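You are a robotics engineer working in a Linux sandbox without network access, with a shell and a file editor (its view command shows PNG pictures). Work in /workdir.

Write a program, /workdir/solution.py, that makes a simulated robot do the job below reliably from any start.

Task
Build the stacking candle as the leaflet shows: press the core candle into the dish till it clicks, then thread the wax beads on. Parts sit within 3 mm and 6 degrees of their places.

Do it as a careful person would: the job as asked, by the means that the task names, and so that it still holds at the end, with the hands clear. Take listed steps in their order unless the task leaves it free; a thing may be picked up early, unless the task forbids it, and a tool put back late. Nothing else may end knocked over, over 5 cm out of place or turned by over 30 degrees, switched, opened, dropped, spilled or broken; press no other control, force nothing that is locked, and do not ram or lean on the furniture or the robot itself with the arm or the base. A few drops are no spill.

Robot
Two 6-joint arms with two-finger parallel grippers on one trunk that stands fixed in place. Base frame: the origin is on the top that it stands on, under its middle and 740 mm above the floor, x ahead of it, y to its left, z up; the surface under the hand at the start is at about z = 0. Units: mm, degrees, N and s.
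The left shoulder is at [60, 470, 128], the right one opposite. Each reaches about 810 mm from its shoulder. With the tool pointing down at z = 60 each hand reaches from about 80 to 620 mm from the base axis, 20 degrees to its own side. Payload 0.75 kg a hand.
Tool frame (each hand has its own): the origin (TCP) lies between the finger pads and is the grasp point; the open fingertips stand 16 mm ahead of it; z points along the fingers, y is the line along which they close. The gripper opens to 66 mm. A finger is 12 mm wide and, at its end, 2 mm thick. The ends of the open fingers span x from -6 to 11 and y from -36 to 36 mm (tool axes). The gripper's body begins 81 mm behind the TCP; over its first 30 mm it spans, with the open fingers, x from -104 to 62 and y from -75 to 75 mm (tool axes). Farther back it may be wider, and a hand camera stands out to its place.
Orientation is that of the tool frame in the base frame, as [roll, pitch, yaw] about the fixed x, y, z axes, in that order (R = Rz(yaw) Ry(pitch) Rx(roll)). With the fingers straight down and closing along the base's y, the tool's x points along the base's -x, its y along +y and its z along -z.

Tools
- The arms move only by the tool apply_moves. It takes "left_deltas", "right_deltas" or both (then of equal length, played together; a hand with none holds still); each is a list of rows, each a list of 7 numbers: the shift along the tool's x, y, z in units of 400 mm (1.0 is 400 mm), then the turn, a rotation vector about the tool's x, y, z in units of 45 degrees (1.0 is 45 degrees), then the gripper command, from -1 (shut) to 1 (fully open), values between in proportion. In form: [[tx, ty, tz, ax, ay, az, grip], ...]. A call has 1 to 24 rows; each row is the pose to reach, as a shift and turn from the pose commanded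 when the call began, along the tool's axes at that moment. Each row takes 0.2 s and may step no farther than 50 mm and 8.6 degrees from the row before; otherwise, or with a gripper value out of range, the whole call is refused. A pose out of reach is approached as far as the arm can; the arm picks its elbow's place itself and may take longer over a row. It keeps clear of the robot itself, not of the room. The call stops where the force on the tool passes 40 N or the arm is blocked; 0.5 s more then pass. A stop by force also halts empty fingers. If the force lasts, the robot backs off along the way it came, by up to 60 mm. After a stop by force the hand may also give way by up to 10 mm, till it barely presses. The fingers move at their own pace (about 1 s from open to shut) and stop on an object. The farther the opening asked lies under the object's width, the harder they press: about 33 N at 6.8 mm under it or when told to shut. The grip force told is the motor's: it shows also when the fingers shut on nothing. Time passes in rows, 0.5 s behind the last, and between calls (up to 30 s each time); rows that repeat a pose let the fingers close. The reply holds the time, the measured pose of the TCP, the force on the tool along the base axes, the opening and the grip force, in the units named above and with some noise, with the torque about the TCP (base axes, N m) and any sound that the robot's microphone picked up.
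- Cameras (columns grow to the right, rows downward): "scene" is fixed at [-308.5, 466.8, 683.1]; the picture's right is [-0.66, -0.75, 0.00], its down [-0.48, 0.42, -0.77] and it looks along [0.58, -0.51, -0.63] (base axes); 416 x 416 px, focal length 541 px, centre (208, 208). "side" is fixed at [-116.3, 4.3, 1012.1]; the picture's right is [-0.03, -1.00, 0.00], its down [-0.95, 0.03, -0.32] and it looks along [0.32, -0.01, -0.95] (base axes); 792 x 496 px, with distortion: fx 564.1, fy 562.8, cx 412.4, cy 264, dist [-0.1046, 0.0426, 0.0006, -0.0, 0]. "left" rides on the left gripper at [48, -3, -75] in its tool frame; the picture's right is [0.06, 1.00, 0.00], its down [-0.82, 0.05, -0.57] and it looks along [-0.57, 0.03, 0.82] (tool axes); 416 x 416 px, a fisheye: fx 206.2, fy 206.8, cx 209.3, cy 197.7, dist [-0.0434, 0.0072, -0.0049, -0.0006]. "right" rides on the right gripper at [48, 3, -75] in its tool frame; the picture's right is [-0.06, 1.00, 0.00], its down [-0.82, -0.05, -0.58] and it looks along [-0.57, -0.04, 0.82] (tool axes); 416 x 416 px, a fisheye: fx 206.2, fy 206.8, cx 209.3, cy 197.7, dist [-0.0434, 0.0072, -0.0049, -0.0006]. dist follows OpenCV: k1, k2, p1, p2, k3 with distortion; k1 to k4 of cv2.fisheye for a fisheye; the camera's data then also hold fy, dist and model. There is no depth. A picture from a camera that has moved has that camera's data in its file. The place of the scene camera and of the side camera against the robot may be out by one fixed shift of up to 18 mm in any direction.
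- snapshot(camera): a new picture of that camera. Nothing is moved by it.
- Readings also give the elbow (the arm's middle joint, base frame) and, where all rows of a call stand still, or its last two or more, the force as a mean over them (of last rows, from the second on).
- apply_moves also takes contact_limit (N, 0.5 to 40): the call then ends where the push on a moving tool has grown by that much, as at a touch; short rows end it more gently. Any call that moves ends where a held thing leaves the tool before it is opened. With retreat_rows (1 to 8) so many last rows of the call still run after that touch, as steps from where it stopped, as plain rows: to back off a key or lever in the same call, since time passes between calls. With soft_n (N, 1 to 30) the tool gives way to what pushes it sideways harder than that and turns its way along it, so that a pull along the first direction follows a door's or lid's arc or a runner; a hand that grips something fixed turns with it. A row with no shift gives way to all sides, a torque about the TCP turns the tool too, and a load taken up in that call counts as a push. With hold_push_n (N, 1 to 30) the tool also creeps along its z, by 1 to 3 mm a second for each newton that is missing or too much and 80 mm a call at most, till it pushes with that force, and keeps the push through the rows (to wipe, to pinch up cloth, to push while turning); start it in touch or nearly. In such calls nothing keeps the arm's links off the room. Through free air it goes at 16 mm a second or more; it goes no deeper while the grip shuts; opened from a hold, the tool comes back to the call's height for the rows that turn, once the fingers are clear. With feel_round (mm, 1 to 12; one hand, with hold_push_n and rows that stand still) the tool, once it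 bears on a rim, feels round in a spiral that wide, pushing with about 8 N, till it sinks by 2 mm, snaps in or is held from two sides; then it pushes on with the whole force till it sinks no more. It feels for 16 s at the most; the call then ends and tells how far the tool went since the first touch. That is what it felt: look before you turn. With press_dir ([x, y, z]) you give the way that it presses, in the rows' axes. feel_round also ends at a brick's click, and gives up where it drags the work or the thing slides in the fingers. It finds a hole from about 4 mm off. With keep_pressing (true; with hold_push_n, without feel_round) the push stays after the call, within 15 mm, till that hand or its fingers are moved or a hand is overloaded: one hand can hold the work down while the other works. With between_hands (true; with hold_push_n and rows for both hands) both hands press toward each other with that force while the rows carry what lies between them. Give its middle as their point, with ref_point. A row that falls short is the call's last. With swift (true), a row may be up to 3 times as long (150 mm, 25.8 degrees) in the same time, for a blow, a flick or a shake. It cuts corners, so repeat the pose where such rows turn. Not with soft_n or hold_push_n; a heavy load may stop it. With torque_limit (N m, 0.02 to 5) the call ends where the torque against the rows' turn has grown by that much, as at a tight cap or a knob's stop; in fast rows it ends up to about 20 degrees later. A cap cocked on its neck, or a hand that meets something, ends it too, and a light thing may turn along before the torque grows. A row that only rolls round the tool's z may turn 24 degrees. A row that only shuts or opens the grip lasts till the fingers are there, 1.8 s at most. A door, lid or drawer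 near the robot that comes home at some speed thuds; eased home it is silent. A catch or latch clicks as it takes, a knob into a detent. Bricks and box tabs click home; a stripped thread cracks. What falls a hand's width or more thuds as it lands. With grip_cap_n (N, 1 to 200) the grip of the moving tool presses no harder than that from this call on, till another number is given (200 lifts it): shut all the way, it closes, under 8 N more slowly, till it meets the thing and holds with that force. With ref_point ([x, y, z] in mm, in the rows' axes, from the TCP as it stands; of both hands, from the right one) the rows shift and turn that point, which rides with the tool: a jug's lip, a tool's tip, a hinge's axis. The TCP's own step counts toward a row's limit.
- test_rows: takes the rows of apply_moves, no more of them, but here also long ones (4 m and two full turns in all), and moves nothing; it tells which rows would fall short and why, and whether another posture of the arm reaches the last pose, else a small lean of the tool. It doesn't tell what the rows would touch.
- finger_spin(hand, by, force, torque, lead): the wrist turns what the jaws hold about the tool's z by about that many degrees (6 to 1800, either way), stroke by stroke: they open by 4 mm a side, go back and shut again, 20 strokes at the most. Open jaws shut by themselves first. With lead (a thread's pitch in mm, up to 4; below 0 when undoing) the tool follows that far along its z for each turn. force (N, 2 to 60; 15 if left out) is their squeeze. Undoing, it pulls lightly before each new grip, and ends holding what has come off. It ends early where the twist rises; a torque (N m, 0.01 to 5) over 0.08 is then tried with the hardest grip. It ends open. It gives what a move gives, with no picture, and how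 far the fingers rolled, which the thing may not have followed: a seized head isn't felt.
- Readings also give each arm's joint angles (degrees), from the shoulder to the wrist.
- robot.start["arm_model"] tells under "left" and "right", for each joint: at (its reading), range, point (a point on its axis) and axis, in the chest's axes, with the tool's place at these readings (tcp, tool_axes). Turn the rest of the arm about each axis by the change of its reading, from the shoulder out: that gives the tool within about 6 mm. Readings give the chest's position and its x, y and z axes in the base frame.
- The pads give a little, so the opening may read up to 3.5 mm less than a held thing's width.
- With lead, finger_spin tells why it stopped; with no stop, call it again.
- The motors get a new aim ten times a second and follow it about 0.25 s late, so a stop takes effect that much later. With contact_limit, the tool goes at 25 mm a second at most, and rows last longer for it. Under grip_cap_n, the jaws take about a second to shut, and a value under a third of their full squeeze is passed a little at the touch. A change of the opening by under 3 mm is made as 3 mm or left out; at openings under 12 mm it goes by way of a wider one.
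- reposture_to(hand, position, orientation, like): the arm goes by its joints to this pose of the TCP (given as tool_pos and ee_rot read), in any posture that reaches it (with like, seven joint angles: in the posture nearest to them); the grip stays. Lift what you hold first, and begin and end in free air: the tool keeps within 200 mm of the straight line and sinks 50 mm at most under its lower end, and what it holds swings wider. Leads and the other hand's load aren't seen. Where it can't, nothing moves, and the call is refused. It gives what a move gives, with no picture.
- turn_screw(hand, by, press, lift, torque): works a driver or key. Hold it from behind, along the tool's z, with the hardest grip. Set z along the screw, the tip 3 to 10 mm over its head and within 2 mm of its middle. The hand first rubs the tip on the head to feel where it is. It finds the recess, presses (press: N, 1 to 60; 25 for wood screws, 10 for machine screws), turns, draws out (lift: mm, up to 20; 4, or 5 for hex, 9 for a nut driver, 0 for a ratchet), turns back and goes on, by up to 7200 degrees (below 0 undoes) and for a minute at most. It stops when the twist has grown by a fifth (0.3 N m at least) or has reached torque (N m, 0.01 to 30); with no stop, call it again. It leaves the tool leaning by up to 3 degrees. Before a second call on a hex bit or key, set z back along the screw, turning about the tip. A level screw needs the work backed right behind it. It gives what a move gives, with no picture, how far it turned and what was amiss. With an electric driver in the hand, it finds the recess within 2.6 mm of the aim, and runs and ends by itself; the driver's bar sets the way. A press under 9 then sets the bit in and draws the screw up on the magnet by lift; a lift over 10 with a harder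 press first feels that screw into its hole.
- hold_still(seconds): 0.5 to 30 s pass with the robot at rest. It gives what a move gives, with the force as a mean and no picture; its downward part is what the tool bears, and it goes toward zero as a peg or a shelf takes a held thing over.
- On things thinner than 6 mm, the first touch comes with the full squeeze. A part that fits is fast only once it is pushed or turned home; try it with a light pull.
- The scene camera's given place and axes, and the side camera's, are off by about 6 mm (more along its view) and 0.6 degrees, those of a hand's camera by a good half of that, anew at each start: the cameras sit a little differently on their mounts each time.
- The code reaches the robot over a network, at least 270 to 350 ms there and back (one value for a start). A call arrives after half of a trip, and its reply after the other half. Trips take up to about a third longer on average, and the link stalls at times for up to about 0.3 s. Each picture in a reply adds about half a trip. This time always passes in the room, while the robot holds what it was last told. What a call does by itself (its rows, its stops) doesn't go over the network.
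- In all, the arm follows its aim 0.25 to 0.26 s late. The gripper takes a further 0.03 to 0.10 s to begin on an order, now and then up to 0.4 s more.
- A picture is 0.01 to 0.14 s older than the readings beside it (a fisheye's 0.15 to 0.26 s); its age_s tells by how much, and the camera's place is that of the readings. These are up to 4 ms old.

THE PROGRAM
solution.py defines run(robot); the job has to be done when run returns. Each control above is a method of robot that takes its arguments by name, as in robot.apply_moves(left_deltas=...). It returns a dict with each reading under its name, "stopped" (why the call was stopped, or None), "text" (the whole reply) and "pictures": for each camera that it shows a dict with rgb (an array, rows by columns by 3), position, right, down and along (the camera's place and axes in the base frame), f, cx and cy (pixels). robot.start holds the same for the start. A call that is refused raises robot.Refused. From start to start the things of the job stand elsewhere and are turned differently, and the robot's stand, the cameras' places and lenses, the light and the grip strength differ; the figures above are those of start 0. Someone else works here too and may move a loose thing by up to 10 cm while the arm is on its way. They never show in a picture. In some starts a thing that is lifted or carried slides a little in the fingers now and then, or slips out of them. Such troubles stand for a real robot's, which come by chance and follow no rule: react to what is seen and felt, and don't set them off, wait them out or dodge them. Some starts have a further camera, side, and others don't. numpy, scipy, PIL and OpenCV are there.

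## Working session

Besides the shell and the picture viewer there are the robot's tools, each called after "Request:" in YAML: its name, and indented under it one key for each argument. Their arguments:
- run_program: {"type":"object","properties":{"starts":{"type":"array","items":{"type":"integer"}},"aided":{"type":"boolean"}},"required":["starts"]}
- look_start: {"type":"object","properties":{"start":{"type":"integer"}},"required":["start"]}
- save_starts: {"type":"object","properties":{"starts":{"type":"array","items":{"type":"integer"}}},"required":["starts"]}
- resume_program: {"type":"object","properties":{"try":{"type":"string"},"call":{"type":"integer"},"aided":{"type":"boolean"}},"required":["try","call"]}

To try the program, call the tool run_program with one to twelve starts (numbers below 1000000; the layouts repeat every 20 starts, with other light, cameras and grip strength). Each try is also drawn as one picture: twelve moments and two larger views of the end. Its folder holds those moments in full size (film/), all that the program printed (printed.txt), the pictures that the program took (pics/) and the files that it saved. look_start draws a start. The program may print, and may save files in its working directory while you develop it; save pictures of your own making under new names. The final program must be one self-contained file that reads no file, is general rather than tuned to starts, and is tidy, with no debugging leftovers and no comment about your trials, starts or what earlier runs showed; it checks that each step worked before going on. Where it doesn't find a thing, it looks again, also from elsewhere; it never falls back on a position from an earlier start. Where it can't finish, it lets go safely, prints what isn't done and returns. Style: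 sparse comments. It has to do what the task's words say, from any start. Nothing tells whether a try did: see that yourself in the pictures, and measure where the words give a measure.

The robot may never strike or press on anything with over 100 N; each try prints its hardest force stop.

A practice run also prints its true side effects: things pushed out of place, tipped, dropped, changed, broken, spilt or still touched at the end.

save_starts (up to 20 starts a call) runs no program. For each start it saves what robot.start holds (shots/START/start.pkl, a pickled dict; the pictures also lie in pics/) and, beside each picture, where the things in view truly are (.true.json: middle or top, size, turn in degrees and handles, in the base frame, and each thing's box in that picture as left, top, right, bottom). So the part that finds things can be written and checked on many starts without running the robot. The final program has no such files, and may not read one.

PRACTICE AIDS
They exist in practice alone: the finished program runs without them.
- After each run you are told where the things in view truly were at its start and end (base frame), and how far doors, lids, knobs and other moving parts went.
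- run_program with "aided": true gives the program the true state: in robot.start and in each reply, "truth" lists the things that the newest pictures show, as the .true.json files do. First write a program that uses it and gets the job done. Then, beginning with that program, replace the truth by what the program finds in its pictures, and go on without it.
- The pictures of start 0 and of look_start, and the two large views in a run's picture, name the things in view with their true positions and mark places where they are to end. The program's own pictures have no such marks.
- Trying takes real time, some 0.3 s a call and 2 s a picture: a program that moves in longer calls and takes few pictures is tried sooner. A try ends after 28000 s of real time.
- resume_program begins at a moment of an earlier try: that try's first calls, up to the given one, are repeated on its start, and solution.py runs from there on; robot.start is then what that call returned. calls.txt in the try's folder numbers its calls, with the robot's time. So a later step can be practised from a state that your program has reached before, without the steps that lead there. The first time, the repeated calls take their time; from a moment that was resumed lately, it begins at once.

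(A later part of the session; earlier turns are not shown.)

```bash
cd /workdir; ls; wc -l src/*.py; cat mk.sh; cat src/a_base.py src/b_view.py
```

```text
__pycache__
dev
mk.sh
pics
runs
shots
solution.py
src
start0
  143 src/a_base.py
  233 src/b_view.py
  201 src/c_parts.py
  158 src/d_arm.py
  201 src/e_scene.py
  175 src/f_motion.py
  134 src/g_plan.py
  339 src/h_job.py
  101 src/z_dev.py
 1685 total
#!/bin/sh
# mk.sh [final | "python line for the dev footer"]
cd /workdir; if [ "$1" = final ]; then cat src/[a-y]_*.py > solution.py; else cat src/[a-z]_*.py | sed "s|^#FAULTS|$1|" > solution.py; fi; python -m py_compile solution.py && wc -l solution.py
"""Builds the stacking candle: presses the core into the dish, then threads the seven beads on.

All places are measured with the hand cameras against the work board. Units: mm, degrees, N.
"""
from contextlib import suppress
from copy import copy

import cv2
import numpy as np
from scipy import ndimage
from scipy.optimize import least_squares
from scipy.sparse.csgraph import dijkstra
from scipy.spatial.transform import Rotation


class Trouble(Exception):
    """A step that did not work and may be tried again."""


class Defeat(Exception):
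    """The job cannot be finished."""


MISHAPS = Trouble, ValueError, cv2.error


# ---------------------------------------------------------------- geometry

UP = np.array([0.0, 0.0, 1.0])
FLIP = np.diag([-1.0, 1.0, -1.0])


def norm(v):
    return np.linalg.norm(v, axis=-1)


def unit(v):
    return v / (norm(v)[..., None] + 1e-12)


def rot(vector):
    return Rotation.from_rotvec(vector, degrees=True).as_matrix()


def rotvec(R):
    return Rotation.from_matrix(R).as_rotvec(degrees=True)


def inv(R):
    return np.swapaxes(R, -1, -2)


def spin(axis, angle):
    c, s = np.cos(np.radians(angle)), np.sin(np.radians(angle))
    i, j = (axis + 1) % 3, (axis + 2) % 3
    R = np.zeros(np.shape(angle) + (3, 3))
    R[..., axis, axis], R[..., i, i], R[..., j, j], R[..., j, i], R[..., i, j] = 1, c, c, s, -s
    return R


def aim(azimuth, tilt):
    """Tool orientation with the fingers raised by tilt from straight down toward azimuth."""
    return spin(2, azimuth) @ spin(1, -np.asarray(tilt)) @ FLIP


def heading(v):
    return np.degrees(np.arctan2(v[..., 1], v[..., 0]))


def angle(a, b):
    return np.degrees(np.arccos(np.clip((unit(a) * unit(b)).sum(-1), -1, 1)))


def swing(a, b):
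    """The least rotation that takes direction a to direction b."""
    return rot(unit(np.cross(a, b) + [1e-9, 0, 0]) * angle(a, b)[..., None])


def alike(R, others, width):
    """How many of the other orientations are like each of these."""
    return sum(np.exp(-(norm(rotvec(R @ other.T)) / width) ** 2) for other in others)


def circle(n):
    t = np.arange(n) * 2 * np.pi / n
    return np.c_[np.cos(t), np.sin(t), 0 * t]


def grid(*axes):
    return np.stack(np.meshgrid(*axes, indexing='ij'), -1).astype(float)


def outside(*excess):
    """Signed distance from a box or cylinder, given the excess over each of its half sizes."""
    excess = np.array(excess)
    return np.sqrt((excess.clip(0) ** 2).sum(0)) + excess.max(0).clip(None, 0)


# ---------------------------------------------------------------- the robot's build

UPPER, FORE, HAND, BEND = 305.86, 300.0, 199.74, 11.227
FLANGE = np.array([[0.0, 0, 1], [0, 1, 0], [-1, 0, 0]])
LIMITS = np.array([[-150, 150], [-60, 66], [20, 165], [-115, 115], [14, 118], [-165, 165.0]])
OPEN = 66.0
# Cuts through a finger: z, least and most x, inner and outer distance from its pad.
FINGER = np.array([[16, -2, 9, 0, 2], [8, -4, 10.5, 0, 5], [-2, -7, 12, 0, 9], [-13, -11, 14, 1.5, 13],
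                   [-25, -15, 17, 3, 18], [-36, -19, 19, 4, 22], [-46, -22, 25, 5, 27], [-62, -25, 21, 6, 30]])
BODY = np.vstack([
    np.c_[grid([-10, 10], np.linspace(-62, 62, 7), [-86]).reshape(-1, 3), np.full(14, 17)],
    [[0, 0, -110, 38], [0, 24, -112, 30], [0, -24, -112, 30], [0, 0, -150, 34], [0, 0, -200, 38],
     [50, 0, -84, 17], [35, 0, -92, 16], [-50, 0, -128, 24]],
    np.c_[grid([-74, -92], [-10, 10], [-108, -124]).reshape(-1, 3), np.full(8, 14)]])


def finger_cuts(opening):
    """Corners of the cuts through both fingers, in the tool frame: (2, cuts, 4, 3)."""
    z, x0, x1, y0, y1 = FINGER.T
    one = np.stack([np.c_[x, y + opening / 2, z] for x, y in ((x0, y0), (x1, y0), (x1, y1), (x0, y1))], 1)
    return np.array([one, one * [1, -1, 1]])


def forward(q, upper=UPPER, fore=FORE):
    """Tool place, tool axes and elbow place from the shoulder."""
    q = np.moveaxis(q, -1, 0)
    waist = spin(2, q[0])
    elbow = (waist @ spin(1, q[1] + BEND))[..., 2] * upper
    B = waist @ spin(1, q[1] + q[2] - 90)
    R = B @ spin(0, q[3]) @ spin(1, q[4]) @ spin(0, q[5]) @ FLANGE
    return elbow + B[..., 0] * fore + R[..., 2] * HAND, R, elbow


def inverse(p, R, upper=UPPER, fore=FORE):
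    """Joint angles for a tool pose; the arm comes out stretched where it is out of reach."""
    w = p - R[..., 2] * HAND
    d = norm(w)
    slope = 90 - angle(w, UP)
    a, b = (np.degrees(np.arccos(np.clip((m * m + d * d - n * n) / (2 * m * d), -1, 1)))
            for m, n in ((upper, fore), (fore, upper)))
    waist, shoulder, elbow = heading(w), 90 - slope - a - BEND, a + b + BEND
    M = inv(spin(2, waist) @ spin(1, shoulder + elbow - 90)) @ R @ FLANGE.T
    wrist = np.degrees([np.arctan2(M[..., 1, 0], -M[..., 2, 0]), np.arccos(M[..., 0, 0].clip(-1, 1)),
                        np.arctan2(M[..., 0, 1], M[..., 0, 2])])
    return np.stack([waist, shoulder, elbow, *wrist], -1)


# ---------------------------------------------------------------- pictures

def chroma(rgb):
    """Red and blue against green, as logarithms; these hardly change with shade."""
    a = np.log(rgb + 8)
    return a[..., [0, 2]] - a[..., [1]]


def ramp(x, low, high):
    return np.clip((x - low) / (high - low), 0, 1)


class View:
    """A hand camera's picture with the camera's pose (p, R) and the hand's pose in that camera's frame."""

    def __init__(self, picture, tool_p, tool_R, mount, opening):
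        self.raw = self.rgb = picture['rgb'].astype(np.float32)
        self.focal = np.array([picture['f'], picture['fy']])
        self.centre = np.array([picture['cx'], picture['cy']])
        self.lens = np.r_[picture['dist'][::-1], 1]
        self.p, self.R, self.mount, self.board = tool_p, tool_R, mount, None
        height, width = self.raw.shape[:2]
        pixels = grid(range(height), range(width))[..., ::-1]
        past_palm = self.rays(pixels) @ self.R @ [0.14, 0, 1] > 0
        self.clear = (past_palm & (norm(pixels - [width / 2, height / 2]) < width / 2 - 5)).astype(np.uint8)
        for finger in self.project(self.p + finger_cuts(opening) @ self.R.T):
            for cut in range(len(FINGER) - 1):
                self.hide(finger[cut:cut + 2].reshape(-1, 2))

    def hide(self, uv):
        cv2.fillConvexPoly(self.clear, cv2.convexHull(uv.round().astype(np.int32)), 0)

    def balance(self, gain):
        """Takes out the camera's colour cast; what is blown out stays so."""
        self.rgb = (self.raw * (gain + (1 - gain) * ramp(self.raw, 215, 253))).clip(0, 255).astype(np.float32)

    @property
    def eye(self):
        return self.p + self.R @ self.mount[0]

    def project(self, X):
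        Y = (X - self.eye) @ (self.R @ self.mount[1])
        t = np.arctan2(norm(Y[..., :2]), Y[..., 2]).clip(0, 1.45)[..., None]
        return unit(Y[..., :2]) * t * np.polyval(self.lens, t * t) * self.focal + self.centre

    def rays(self, uv):
        x = (uv - self.centre) / self.focal
        t = d = norm(x)[..., None]
        for _ in range(4):
            t = d / np.polyval(self.lens, t * t)
        return np.concatenate([unit(x) * np.sin(t), np.cos(t)], -1) @ (self.R @ self.mount[1]).T

    def sample(self, uv):
        """Colours at these pixels, and whether they are in clear view."""
        flat = uv.reshape(len(uv), -1, 2).astype(np.float32)
        return (cv2.remap(self.rgb, flat, None, cv2.INTER_LINEAR).reshape(uv.shape[:-1] + (3,)),
                cv2.remap(self.clear, flat, None, cv2.INTER_NEAREST).reshape(uv.shape[:-1]) > 0)

    def shows(self, X):
        """The share of these points that is in clear view."""
        return self.sample(self.project(X).reshape(1, -1, 2))[1].mean()

    def rim(self, X, along, outward):
        """Points of a sharp edge with their outward normals in the picture."""
        uv = self.project(X)
        normal = unit(self.project(X + along * 0.1) - uv)[:, ::-1] * [1, -1]
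        return X, normal * np.sign(((self.project(X + outward * 0.1) - uv) * normal).sum(1))[:, None]

    def silhouette(self, corners):
        """Points of a small convex body's outline with their outward normals in the picture."""
        uv = self.project(corners)
        order = cv2.convexHull(uv.astype(np.float32), returnPoints=False).ravel()
        a, b = order, np.roll(order, -1)
        length = norm(uv[b] - uv[a])
        ends = np.cumsum(length)
        count = int(np.clip(ends[-1] / 3, 8, 60))
        at = (np.arange(count) + 0.5) / count * ends[-1]
        k = np.searchsorted(ends, at)
        X = corners[b[k]] + (corners[a[k]] - corners[b[k]]) * ((ends[k] - at) / length[k])[:, None]
        return X, unit(uv[b[k]] - uv[a[k]])[:, ::-1] * [1, -1]


def ending(likeness):
    """The contrast of an edge at which a colour ends, from the colours inside and outside."""
    return lambda inner, outer: likeness(inner) - likeness(outer)


def darker(inner, outer):
    return 2 * np.log((outer.mean(-1) + 8) / (inner.mean(-1) + 8))


def any_step(inner, outer):
    step = norm(np.log((outer + 20) / (inner + 20)))
    return 0.75 * step / (step + 0.12)


def find_edges(view, X, normal, contrast, reach):
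    """Seeks an edge along each normal: pixel offset, clarity, and whether X is in view."""
    s = np.arange(-reach - 3, reach + 3.1, 0.5)
    rgb, clear = view.sample(view.project(X)[:, None] + normal[:, None] * s[:, None])
    smooth = ndimage.uniform_filter1d(rgb, 3, axis=1)
    clear = ndimage.minimum_filter1d(clear, 9, axis=1)[:, 6:-6]
    if view.board:
        clear &= ~view.board.hides(X, view.eye)[:, None]
    fall = contrast(smooth[:, 3:-9], smooth[:, 9:-3]) * clear
    best = np.argmax(fall * (1 - 0.3 * np.abs(s[6:-6]) / reach), 1)
    rows = np.arange(len(X))
    near = rgb[rows[:, None], best[:, None] + np.arange(1, 12)]
    inner, outer = near[:, :2].mean(1, keepdims=True), near[:, -2:].mean(1, keepdims=True)
    share = ((near - outer) * (inner - outer)).sum(-1) / (norm(inner - outer) ** 2 + 1)
    offset = s[best + 6] + (share.clip(0, 1).sum(1) - 5.5) / 2
    return offset, ramp(fall[rows, best], 0.15, 0.5), clear[:, clear.shape[1] // 2]


def fit(views, thing, spread, reaches, mover=None, swell=0.25):
    """Shifts and turns the thing, or the one view given as mover, till the outlines lie on the edges seen.

    Spread holds the doubt of the pose beforehand; a seventh unknown takes up the swelling of outlines by blur.
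    Returns the share of the visible outline that is matched, the points matched and the information gained.
    """
    mover, sign = (thing, 1) if mover is None else (mover, -1)
    p0, R0 = mover.p, mover.R
    prior = np.diag(np.full(7, swell ** -2))
    prior[:6, :6] = np.linalg.inv(spread) if np.ndim(spread) == 2 else np.diag(np.array(spread, float) ** -2)
    for reach in reaches:
        rows = []
        for view in views:
            for X, normal, contrast in thing.outlines(view):
                steps = view.project(X[:, None] + 0.01 * np.eye(3)) - view.project(X)[:, None]
                slope = sign * 100 * (steps * normal[:, None]).sum(-1)
                rows.append((np.c_[slope, np.radians(np.cross(X - mover.p, slope)), np.ones(len(X))],
                             *find_edges(view, X, normal, contrast, reach)))
        J, offset, clarity, visible = (np.concatenate(r) for r in zip(*rows))
        moved, step = np.r_[mover.p - p0, rotvec(mover.R @ R0.T), 0], np.zeros(7)
        for scale in np.geomspace(reach * 0.7, max(reach / 8, 0.9), 7):
            weight = clarity / (1 + ((offset - J @ step) / scale) ** 2) ** 2 / max(scale, 1.2) ** 2
            gained = J.T @ (J * weight[:, None])
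            step = np.linalg.solve(gained + prior, J.T @ (weight * offset) - prior @ moved)
        mover.p, mover.R = mover.p + step[:3], rot(step[3:6]) @ mover.R
    matched = (clarity * visible / (1 + (offset - J @ step) ** 4)).sum()
    gained = gained[:6, :6] - np.outer(gained[6, :6], gained[6, :6]) / (gained + prior)[6, 6]
    return matched / max(visible.sum(), 10), matched, gained


def best_fit(thing, fits):
    """Leaves the thing in the pose that explains most, of (share, matched, trust, p, R). Returns its match."""
    share, matched, _, thing.p, thing.R = max(fits, key=lambda f: f[0] * f[1] * f[2])
    return share * min(matched / 14, 1)


class Fingertips:
    """The black tips of the open fingers, which show how the camera sits on the hand."""

    def __init__(self, view):
        self.p, self.R = view.p, view.R

    def likeness(self, rgb):
        return ramp(np.log(rgb.max(-1) + 8), 5.1, 4.0)

    def outlines(self, view):
        t = np.linspace(0.15, 0.9, 8)[:, None]
        for side in (1, -1):
            top, low = np.array([9, 33, 16]), np.array([-1.4, 33, 16])
            for a, b, outward in ((top, low, [0, -1, 0]), (top + [0, 0.5, 0], top + [3.2, 9, -18], [1, 0, 0]),
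                                  (low, low + [-6, 1.6, -18], [0, -1, 0])):
                X, along, outward = ((v * np.array([1, side, 1])) @ self.R.T for v in (a + (b - a) * t, b - a, outward))
                yield *view.rim(self.p + X, along, outward), ending(self.likeness)


class Board:
    """The work board: it fixes the frame that everything is measured in."""
    HALF, TOP, TINT = np.array([140.0, 275.0]), 11.0, np.array([-0.03, -0.15])

    def __init__(self, x, y, yaw):
        self.p, self.R = np.array([x, y, self.TOP]), spin(2, yaw)

    def border(self):
        X, outward = [], []
        for k, sign in ((0, 1), (0, -1), (1, 1), (1, -1)):
            t = np.arange(6 - self.HALF[1 - k], self.HALF[1 - k] - 5, 7)
            X.append(np.eye(3)[k] * sign * self.HALF[k] + np.eye(3)[1 - k] * t[:, None])
            outward.append(np.tile(np.eye(3)[k] * sign, (len(t), 1)))
        return self.p + np.vstack(X) @ self.R.T, np.vstack(outward) @ self.R.T

    def likeness(self, rgb):
        lit = ramp(rgb.max(-1), 25, 45) * ramp(rgb.max(-1), 253, 235)
        return ramp(norm((chroma(rgb) - self.TINT) * [1, 0.6]), 0.19, 0.05) * lit

    def outlines(self, view):
        X, outward = self.border()
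        yield *view.rim(X, np.cross(UP, outward), outward), ending(self.likeness)

    def beyond(self, X):
        """How far points lie outside the board's outline, seen from above."""
        return outside(*np.moveaxis(np.abs((X - self.p) @ self.R)[..., :2] - self.HALF, -1, 0))

    def distance(self, X):
        return np.minimum(X[..., 2], outside(self.beyond(X), X[..., 2] - self.TOP))

    def hides(self, X, eye):
        rise = (self.TOP - X[:, 2:]) / (eye[2] - X[:, 2:])
        return (X[:, 2] < self.TOP - 1) & (self.beyond(X + (eye - X) * rise) < 2.5)

    def gain(self, view):
        """The white balance that gives the board its true tint in this view."""
        X = self.p + grid(range(-120, 121, 12), range(-252, 253, 12), [0]).reshape(-1, 3) @ self.R.T
        rgb, clear = view.sample(view.project(X))
        rgb = rgb[clear & (rgb.max(1) > 50) & (rgb.max(1) < 240)]
        if len(rgb) < 100:
            return None
        red, blue = np.exp(1.06 * (self.TINT - np.median(chroma(rgb), 0)))
        return np.array([red, 1, blue])

    @classmethod
    def seek(cls, view):
        """The board as it appears in one view: green inside its outline and wood outside."""
        cell, low = 4, np.array([-100, -560])
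        rgb, clear = view.sample(view.project(grid(range(low[0], 720, cell), range(low[1], 560, cell), [cls.TOP])[:, :, 0]))
        clear = (clear & (rgb.max(-1) > 40)).astype(np.float32)
        warmth = chroma(rgb) @ [1, -0.3] + 0.15 * ramp(rgb.max(-1), 235, 253)
        warmth = np.clip(warmth - np.median(warmth[clear > 0]), -0.3, 0.3) * clear
        known = ndimage.gaussian_filter(clear, 2.5)
        warmth = np.where(known > 0.5, ndimage.gaussian_filter(warmth, 2.5) / (known + 1e-6), np.nan)
        places, best = grid(range(160, 440, 8), range(-150, 150, 8)).reshape(-1, 1, 2), (0, None)
        for yaw in range(-24, 25, 2):
            X, outward = cls(0, 0, yaw).border()
            inner, outer = (warmth[tuple(((places + (X + d * outward)[::2, :2] - low) / cell).astype(int).T)] for d in (-20, 20))
            score = np.nansum(np.minimum(outer - inner, 0.2) - 0.04, 0)
            if score.max() > best[0]:
                best = score.max(), cls(*places[score.argmax(), 0], yaw)
        return best[1] if best[0] > 2 else None
```

```bash
cd /workdir; cat src/c_parts.py src/d_arm.py
```

```text
# ---------------------------------------------------------------- the parts

def tint(hue, width, weak, strong):
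    """Likeness to a colour, given by its direction in chroma and the strength from which it counts."""
    def likeness(rgb):
        c = chroma(rgb)
        off = np.abs((heading(c) - hue + 180) % 360 - 180)
        return ramp(off, width * 1.5, width * 0.7) * ramp(norm(c), weak, strong) * ramp(rgb.max(-1), 12, 26)
    return likeness


def pale(centre):
    """Likeness to a light wax in full light."""
    return lambda rgb: ramp(np.log(rgb.min(-1) + 1), 4.4, 5.5) * ramp(norm(chroma(rgb) - centre), 0.25, 0.1)


def waxy(rgb):
    """Whether a colour may be a light wax, in any light."""
    return ramp(norm(chroma(rgb) - [0.04, -0.15]), 0.5, 0.3) * ramp(rgb.max(-1), 45, 80)


BRASS, SLATE, TABLE = tint(-77, 14, 0.5, 1.0), tint(145, 55, 0.02, 0.12), tint(-64, 14, 0.12, 0.24)


class Part:
    """A solid about its z axis: a profile of (z, radius), round or with flat sides."""
    BORE = 7.3
    # How far it may shift and turn between the pads, along the tool's axes, and how far its outline may swell.
    PLAY, SWELL = np.array([3, 0.7, 3, 1.5, 4, 1.5]), 0.25

    def __init__(self, name, likeness, profile, sides=0, grip=0.0, light=False):
        self.name, self.likeness, self.sides, self.light = name, likeness, sides, light
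        self.grip, self.profile = grip, np.array(profile, float)
        self.ring = circle(24)
        if sides:
            self.ring /= np.cos(np.radians((np.arange(24) * 15 + 180 / sides) % (360 / sides) - 180 / sides))[:, None]
        self.corners = self.solid(self.profile)
        self.half, self.width = self.profile[-1, 0], 2 * self.profile[:, 1].max()
        self.radius = norm(self.corners[:, :2]).max()
        self.reversible = np.allclose(self.profile[:, 1], self.profile[::-1, 1])
        self.p, self.R, self.lost, self.fallen = None, np.eye(3), False, False

    @property
    def standing(self):
        return abs(self.R[2, 2]) > 0.6

    def solid(self, profile):
        return np.vstack([self.ring * r + z * UP for z, r in profile])

    def placed(self, X):
        return self.p + X @ self.R.T

    def attitudes(self):
        """A spread of the ways that it may be turned: standing or leaning, and after a fall any way."""
        tilts = [0, 17, 35] + [60, 85] * self.fallen + [110, 145, 180] * (self.fallen and not self.reversible)
        turns = np.arange(3) * 120 / self.sides if self.sides else [0]
        return [rot(axis * tilt) @ spin(2, turn) for tilt in tilts for turn in turns
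                for axis in circle(int(13 * np.sin(np.radians(tilt))) + 1 + 2 * (tilt % 180 > 0))]

    def grips(self, tilt):
        """Where the pads may take it: how far along its axis, how much higher, and at what cost."""
        return np.array([(self.grip, up, up / 5) for up in np.arange(0, 8, 1.25)])

    def edge(self, view, z, radius, count):
        ring = circle(count)
        return view.rim(self.placed(ring * radius + z * UP), np.cross(UP, ring) @ self.R.T, ring @ self.R.T)

    def contrast(self, inner, outer):
        fall = self.likeness(inner) - self.likeness(outer)
        return 0.4 * fall.clip(0) + waxy(inner) * any_step(inner, outer) if self.light else fall

    def outlines(self, view):
        X, normal = view.silhouette(self.placed(self.corners))
        eye = (view.eye - self.p) @ self.R
        face, slant = np.sign(eye[2]) * self.half, (abs(eye[2]) - self.half) / norm(eye)
        glaring = (np.abs((X - self.p) @ self.R[:, 2] - face) < 0.5) & (0 < slant < 0.5)
        for some, contrast in ((~glaring, self.contrast), (glaring, any_step)):
            if some.any():
                yield X[some], normal[some], contrast
        if slant > 0.07:
            yield *self.edge(view, face, self.BORE, 18), darker

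    def distance(self, X):
        Y = (X - self.p) @ self.R
        return outside(norm(Y[..., :2]) - self.radius, np.abs(Y[..., 2]) - self.half)

    def roof(self, X):
        return (norm((X - self.p)[..., :2]) < self.radius) * (self.p[2] + self.half)

    def balls(self):
        """Spheres (x, y, z, radius) that fill the part, in its own frame."""
        r = min(self.half, self.radius)
        return np.c_[circle(8) * (self.radius - r), np.full(8, r + 2)]

    def skin(self):
        ends = [(z, r * share) for z, r in self.profile[[0, -1]] for share in (0.25, 0.5, 0.75)]
        sides = [a + (b - a) * t for a, b in zip(self.profile, self.profile[1:]) for t in (0.33, 0.67)]
        return np.vstack([self.corners, self.solid(ends + sides)])


class Core(Part):
    """The core candle; `sunk` is the length of its foot that is hidden."""
    SHOULDER = 94.0
    PLAY, SWELL = np.array([0.7, 0.7, 0.7, 1, 0.7, 1]), 2.0

    def __init__(self):
        super().__init__('core candle', pale([0.04, -0.15]), [(-102.5, 6), (85, 6), (94, 1.5), (102.5, 1)], light=True)
        self.sunk = 0.0

    def attitudes(self):
        return [] if self.standing else [self.R, self.R @ FLIP]

    def grips(self, tilt):
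        in_view = 79 / abs(np.sin(np.radians(tilt))) - self.half  # the camera has to see the foot
        return np.array([(in_view + more, up, more / 20 + up / 5) for more in (0, 10, 20, 30)
                         for up in ([0] if self.standing else [0, 1.5, 3, 4])])

    def outlines(self, view):
        cuts = np.linspace(self.sunk - self.half, 70, 5)
        for k, (a, b) in enumerate(zip(cuts, [*cuts[1:], np.inf])):
            profile = [(a, 6), (b, 6)] if k < 4 else [(a, 6), *self.profile[1:3]]
            X, normal = view.silhouette(self.placed(self.solid(profile)))
            z = (X - self.p) @ self.R[:, 2]
            real = ((z > a + 0.5) | (k == 0)) & (z < b - 0.5)
            if real.any():
                yield X[real], normal[real], self.contrast
            if k == 0 and not self.sunk:  # the foot counts most
                foot = np.flatnonzero(z < a + 0.5).repeat(4)
                if len(foot):
                    yield X[foot], normal[foot], self.contrast

    def ground(self, eye, z):
        """Brings the foot to this height, while both ends stay in line with the eye."""
        foot, top = self.placed(np.outer([-self.half, self.SHOULDER], UP)) - eye
        foot, ray = foot * (z - eye[2]) / foot[2], unit(top)
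        top = ray * (foot @ ray + np.sqrt((foot @ ray) ** 2 - foot @ foot + (self.half + self.SHOULDER) ** 2))
        self.R = swing(self.R[:, 2], top - foot) @ self.R
        self.p = eye + foot + self.half * self.R[:, 2]

    def balls(self):
        return np.c_[np.linspace(-96, 96, 14)[:, None] * UP, np.full(14, 7)]

    def skin(self):
        return self.solid([(z, 6) for z in np.linspace(-self.half, 85, 16)])


class Dish(Part):
    """The dish with its brass socket, and all that is mounted on it; the origin is the socket's mouth."""
    HEIGHT, DEPTH, RIM, SOCKET = 30.0, 18.0, 65.7, 16.0

    def __init__(self):
        super().__init__('dish', SLATE, [(-self.HEIGHT, 50), (-9, self.RIM)])
        self.mounted = []

    def seat(self, part):
        """The place of the part's middle when it is mounted."""
        if isinstance(part, Core):
            return self.placed((part.half - self.DEPTH) * UP)
        below = self.mounted[1:self.mounted.index(part)] if part in self.mounted else self.mounted[1:]
        return self.placed((sum(2 * bead.half for bead in below) + part.half) * UP)

    def carry(self):
        for part in self.mounted:
            part.p, part.R = self.seat(part), self.R
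            self.mounted[0].sunk = self.DEPTH + sum(2 * bead.half for bead in self.mounted[1:])

    def outlines(self, view):
        yield *self.edge(view, -9, self.RIM, 48), self.contrast
        if len(self.mounted) < 2:
            yield *self.edge(view, 0, self.SOCKET, 24), ending(BRASS)
        if self.mounted:
            self.carry()
            yield from self.mounted[0].outlines(view)

    def attitudes(self):
        return []

    def distance(self, X):
        across, z = norm((X - self.p)[..., :2]), (X - self.p)[..., 2]
        bowl = outside(across - self.RIM, z + 9, np.maximum(z + 25 - 1.1 * (across - 47).clip(0), -1) * 0.7)
        return np.minimum(bowl, outside(across - self.SOCKET, z))

    def roof(self, X):
        across = norm((X - self.p)[..., :2])
        return (across < self.RIM) * (self.p[2] + np.interp(across, [16, 17, 47, 62], [0, -25, -25, -9]))


def make_beads():
    """The beads in the leaflet's order, from the bottom up."""
    def disc(r, half, edge):
        return [(-half, r - edge), (edge - half, r), (half - edge, r), (half, r - edge)]
    ball = [(z, np.sqrt(23 ** 2 - z * z)) for z in np.linspace(-17.5, 17.5, 9)]
    return [Part('pink fluted bead', tint(18, 22, 0.15, 0.5), disc(27.5, 12, 2)),
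            Part('yellow hexagon bead', tint(-82, 14, 0.5, 1.0), disc(23, 10, 2), sides=6),
            Part('green ball bead', tint(-128, 17, 0.08, 0.5), ball),
            Part('white disc bead', pale([0.01, -0.04]), disc(27, 8, 2), light=True),
            Part('purple square bead', tint(60, 20, 0.15, 0.5), disc(18, 13, 1.5), sides=4),
            Part('orange disc bead', tint(-46, 15, 0.6, 0.95), disc(21, 8, 2)),
            Part('blue cone bead', tint(138, 22, 0.27, 0.55), [(-14, 18), (-12, 19), (-6, 19), (14, 10.5)], grip=-5.0)]


# ---------------------------------------------------------------- arms

def pose_in(reply, name):
    return (np.array(reply[name + '_tool_pos'], float),
            Rotation.from_euler('xyz', reply[name + '_ee_rot'], degrees=True).as_matrix())


class Arm:
    """An arm's state, and how its true pose differs from its readings, learnt from views of the board."""
    # Doubt in the joint zeros, shoulder place, base lean, link lengths, tool offset and camera turn.
    DOUBT = np.array([2.5, 1, 1, 4, 2.5, 2.5, 30, 10, 2, 0.3, 0.3, 2, 2, 1.5, 1.5, 1.5, 0.4, 0.4, 0.4])
    SCATTER = np.array([1.5, 1.5, 1.5, 0.25, 0.25, 0.25])

    def __init__(self, name, start):
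        self.name, self.side = name, 1 if name == 'left' else -1
        self.shoulder = np.array([60.0, 470.0 * self.side, 128.0])
        self.read(start)
        self.command = pose_in(start, name)
        self.grip = OPEN
        self.lag = np.array([[-0.1, 0.1], [-1.5, 0], [-0.7, 0.05], [0, 0.25], [-0.35, 0.05], [-0.2, 0.1]])
        self.error, self.prior, self.doubt = np.zeros(19), self.DOUBT.copy(), np.diag(self.DOUBT ** 2)
        self.shift, self.twist = np.zeros(3), np.eye(3)
        self.sightings, self.gains, self.mounts = [], [], []
        self.load = self.held = self.origin = None
        self.synced = self.parked = False
        picture, (p, R) = start['pictures'][name], self.command
        axes = Rotation.from_matrix(np.array([picture[k] for k in ('right', 'down', 'along')]).T).as_matrix()
        self.mount = R.T @ (picture['position'] - p), R.T @ axes
        self.find_fingers(picture)

    def read(self, reply):
        self.q = self.joints(*pose_in(reply, self.name))
        self.angles, self.opening = list(reply[self.name + '_joint angles']), reply[self.name + '_gripper_width']
        self.force = np.array(reply[self.name + '_ft_force'])

    def joints(self, p, R):
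        return inverse(p - self.shoulder, R)

    def nominal(self, q):
        p, R, _ = forward(q)
        return p + self.shoulder, R

    def model(self, q, error):
        p, R, elbow = forward(q + error[:6], UPPER + error[11], FORE + error[12])
        lean, base = rot([*error[9:11], 0]), self.shoulder + error[6:9]
        return (p + R @ error[13:16]) @ lean.T + base, lean @ R, elbow @ lean.T + base

    def pose(self, q=None):
        p, R, _ = self.model(self.q if q is None else q, self.error)
        return p + self.shift, self.twist @ R

    def solve(self, p, R):
        """The joint readings at which the tool truly has this pose."""
        e = self.error
        lean = rot([*e[9:11], 0])
        R = lean.T @ self.twist.T @ R
        p = (p - self.shift - self.shoulder - e[6:9]) @ lean - R @ e[13:16]
        return inverse(p, R, UPPER + e[11], FORE + e[12]) - e[:6]

    def slack(self, q):
        """Degrees left to the nearest joint limit; nor may the arm stretch or swing its elbow far out."""
        sideways = self.side * 300 * np.sin(np.radians(q[..., :2])).prod(-1)
        stretch = (q[..., 2] - 24) / 2
        return np.min([np.minimum(q - LIMITS[:, 0], LIMITS[:, 1] - q).min(-1), (85 - sideways) / 4, stretch], 0)

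    def spheres(self, q, opening, loaded=True):
        """Middles and radii of spheres that cover the hand, its load and the forearm."""
        p, R, elbow = self.model(q, self.error)
        hand = [np.c_[finger_cuts(opening).reshape(-1, 3), np.zeros(8 * len(FINGER))], BODY + [0, 0, 0, 3]]
        if self.load and loaded:
            balls = self.load.balls()
            hand.append(np.c_[self.held[0] + balls[:, :3] @ self.held[1].T, balls[:, 3]])
        hand, wrist = np.vstack(hand), (p - R[..., 2] * HAND)[..., None, :]
        forearm = wrist + (elbow[..., None, :] - wrist) * np.linspace(0.15, 0.75, 4)[:, None]
        X = np.concatenate([p[..., None, :] + hand[:, :3] @ inv(R), forearm], -2)
        return X + self.shift, np.r_[hand[:, 3], np.full(4, 40)]

    def holds(self, part):
        return self.opening > 0.6 * part.width

    def take(self, part, p, R):
        """Notes how the part sits in the hand, whose pose is given."""
        self.load, self.held = part, (R.T @ (part.p - p), R.T @ part.R)

    def view(self, picture, opening):
        view = View(picture, *self.model(self.q, self.error)[:2], (self.mount[0], rot(self.error[16:]) @ self.mount[1]), opening)
        if self.gains:
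            view.balance(np.median(self.gains[-9:], 0))
        return view

    def find_fingers(self, picture):
        """Corrects the camera's place on the hand by where the open fingers show."""
        view = self.view(picture, OPEN)
        view.clear[:] = 1
        tips = Fingertips(view)
        if fit([view], tips, [4, 4, 5, 0.01, 0.01, 0.01], (20, 14, 10, 6, 3, 3))[0] > 0.55:
            self.mounts.append(self.mount[0] - view.R.T @ (tips.p - view.p))
            self.mount = np.median(self.mounts, 0), self.mount[1]

    def misfit(self, error, q, p, R, turn):
        """How the poses seen (with the camera's turn then assumed) differ from those of the model."""
        at, axes, _ = self.model(q, error)
        seen = R @ turn @ rot(error[16:]).T
        eye = (R - seen) @ self.mount[0]
        return np.concatenate([p + eye - at, rotvec(seen @ inv(axes))], -1)

    def locate(self, view, board):
        """Fixes the view's pose by the board's edges and learns from it. Tells whether that worked."""
        guess, turn, view.board = (view.p, view.R), rot(self.error[16:]), board
        here, *near = (self.misfit(self.error + step, self.q, *guess, turn) for step in [0, *0.01 * np.eye(19)])
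        slope = (np.array(near) - here) * 100
        spread = slope.T @ self.doubt @ slope + np.diag(self.SCATTER ** 2)
        reach = np.clip(14 * np.sqrt(np.trace(spread[3:, 3:])), 8, 36)
        reaches, found = np.geomspace(reach, 3, 7 if reach > 12 else 4), []
        for shift in (0, -25, 25, -50, 50) if len(self.sightings) < 3 else (0,):
            start = view.p = guess[0] + shift * board.R[:, 1]
            view.R = guess[1]
            share, matched, gained = fit([view], board, spread, reaches, mover=view)
            found.append((matched * (1 - abs(shift) / 300), share, gained, start, view.p, view.R))
        matched, share, gained, start, view.p, view.R = max(found, key=lambda f: f[0])
        if share < 0.45 or matched < 20:
            view.p, view.R = guess
            return False
        moved = np.r_[view.p - start, rotvec(view.R @ guess[1].T)]
        faint = gained + 1e-3 * np.diag(self.SCATTER ** -2)
        free = np.linalg.solve(faint, (gained + np.linalg.inv(spread)) @ moved)
        whiten = np.linalg.cholesky(np.linalg.inv(np.linalg.inv(faint) + np.diag(self.SCATTER ** 2) / 2)).T
        self.sightings.append((self.q, view.p, view.R, turn, whiten, free - moved))
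        self.learn()
        return True

    def learn(self):
        q, p, R, turn, whiten, rest = map(np.array, zip(*self.sightings))
        near = 0.3 + 0.7 * np.exp(-(norm((q - self.q) * [1, 1, 1, 0.5, 0.5, 0.5]) / 40) ** 2)

        def residual(error):
            r = (whiten @ (self.misfit(error, q, p, R, turn) + rest)[..., None])[..., 0]
            return np.r_[(r * (near / (1 + (r * r).sum(1) / 40) ** 0.25)[:, None]).ravel(), error / self.prior]

        best = least_squares(residual, self.error, x_scale=self.DOUBT, max_nfev=8)
        self.error, self.doubt = best.x, np.linalg.inv(best.jac.T @ best.jac)

    def recentre(self, things):
        """Turns and shifts the frame, with these things in it, till this arm stands where it does on the trunk."""
        turn, base = spin(2, -self.error[0]), self.shoulder + self.error[6:9] * [1, 1, 0]
        both, shift = np.kron(np.eye(2), turn), self.shoulder - turn @ base
        for thing in things:
            thing.p, thing.R = turn @ thing.p + shift, turn @ thing.R
        self.sightings = [(q, turn @ p + shift, turn @ R, camera, whiten @ both.T, both @ rest)
                          for q, p, R, camera, whiten, rest in self.sightings]
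        self.error[[0, 6, 7]] = 0

    def anchor(self, view):
        """Makes the poses near here agree with this view."""
        p, R, _ = self.model(self.q, self.error)
        self.shift, self.twist = view.p - p, view.R @ R.T
```

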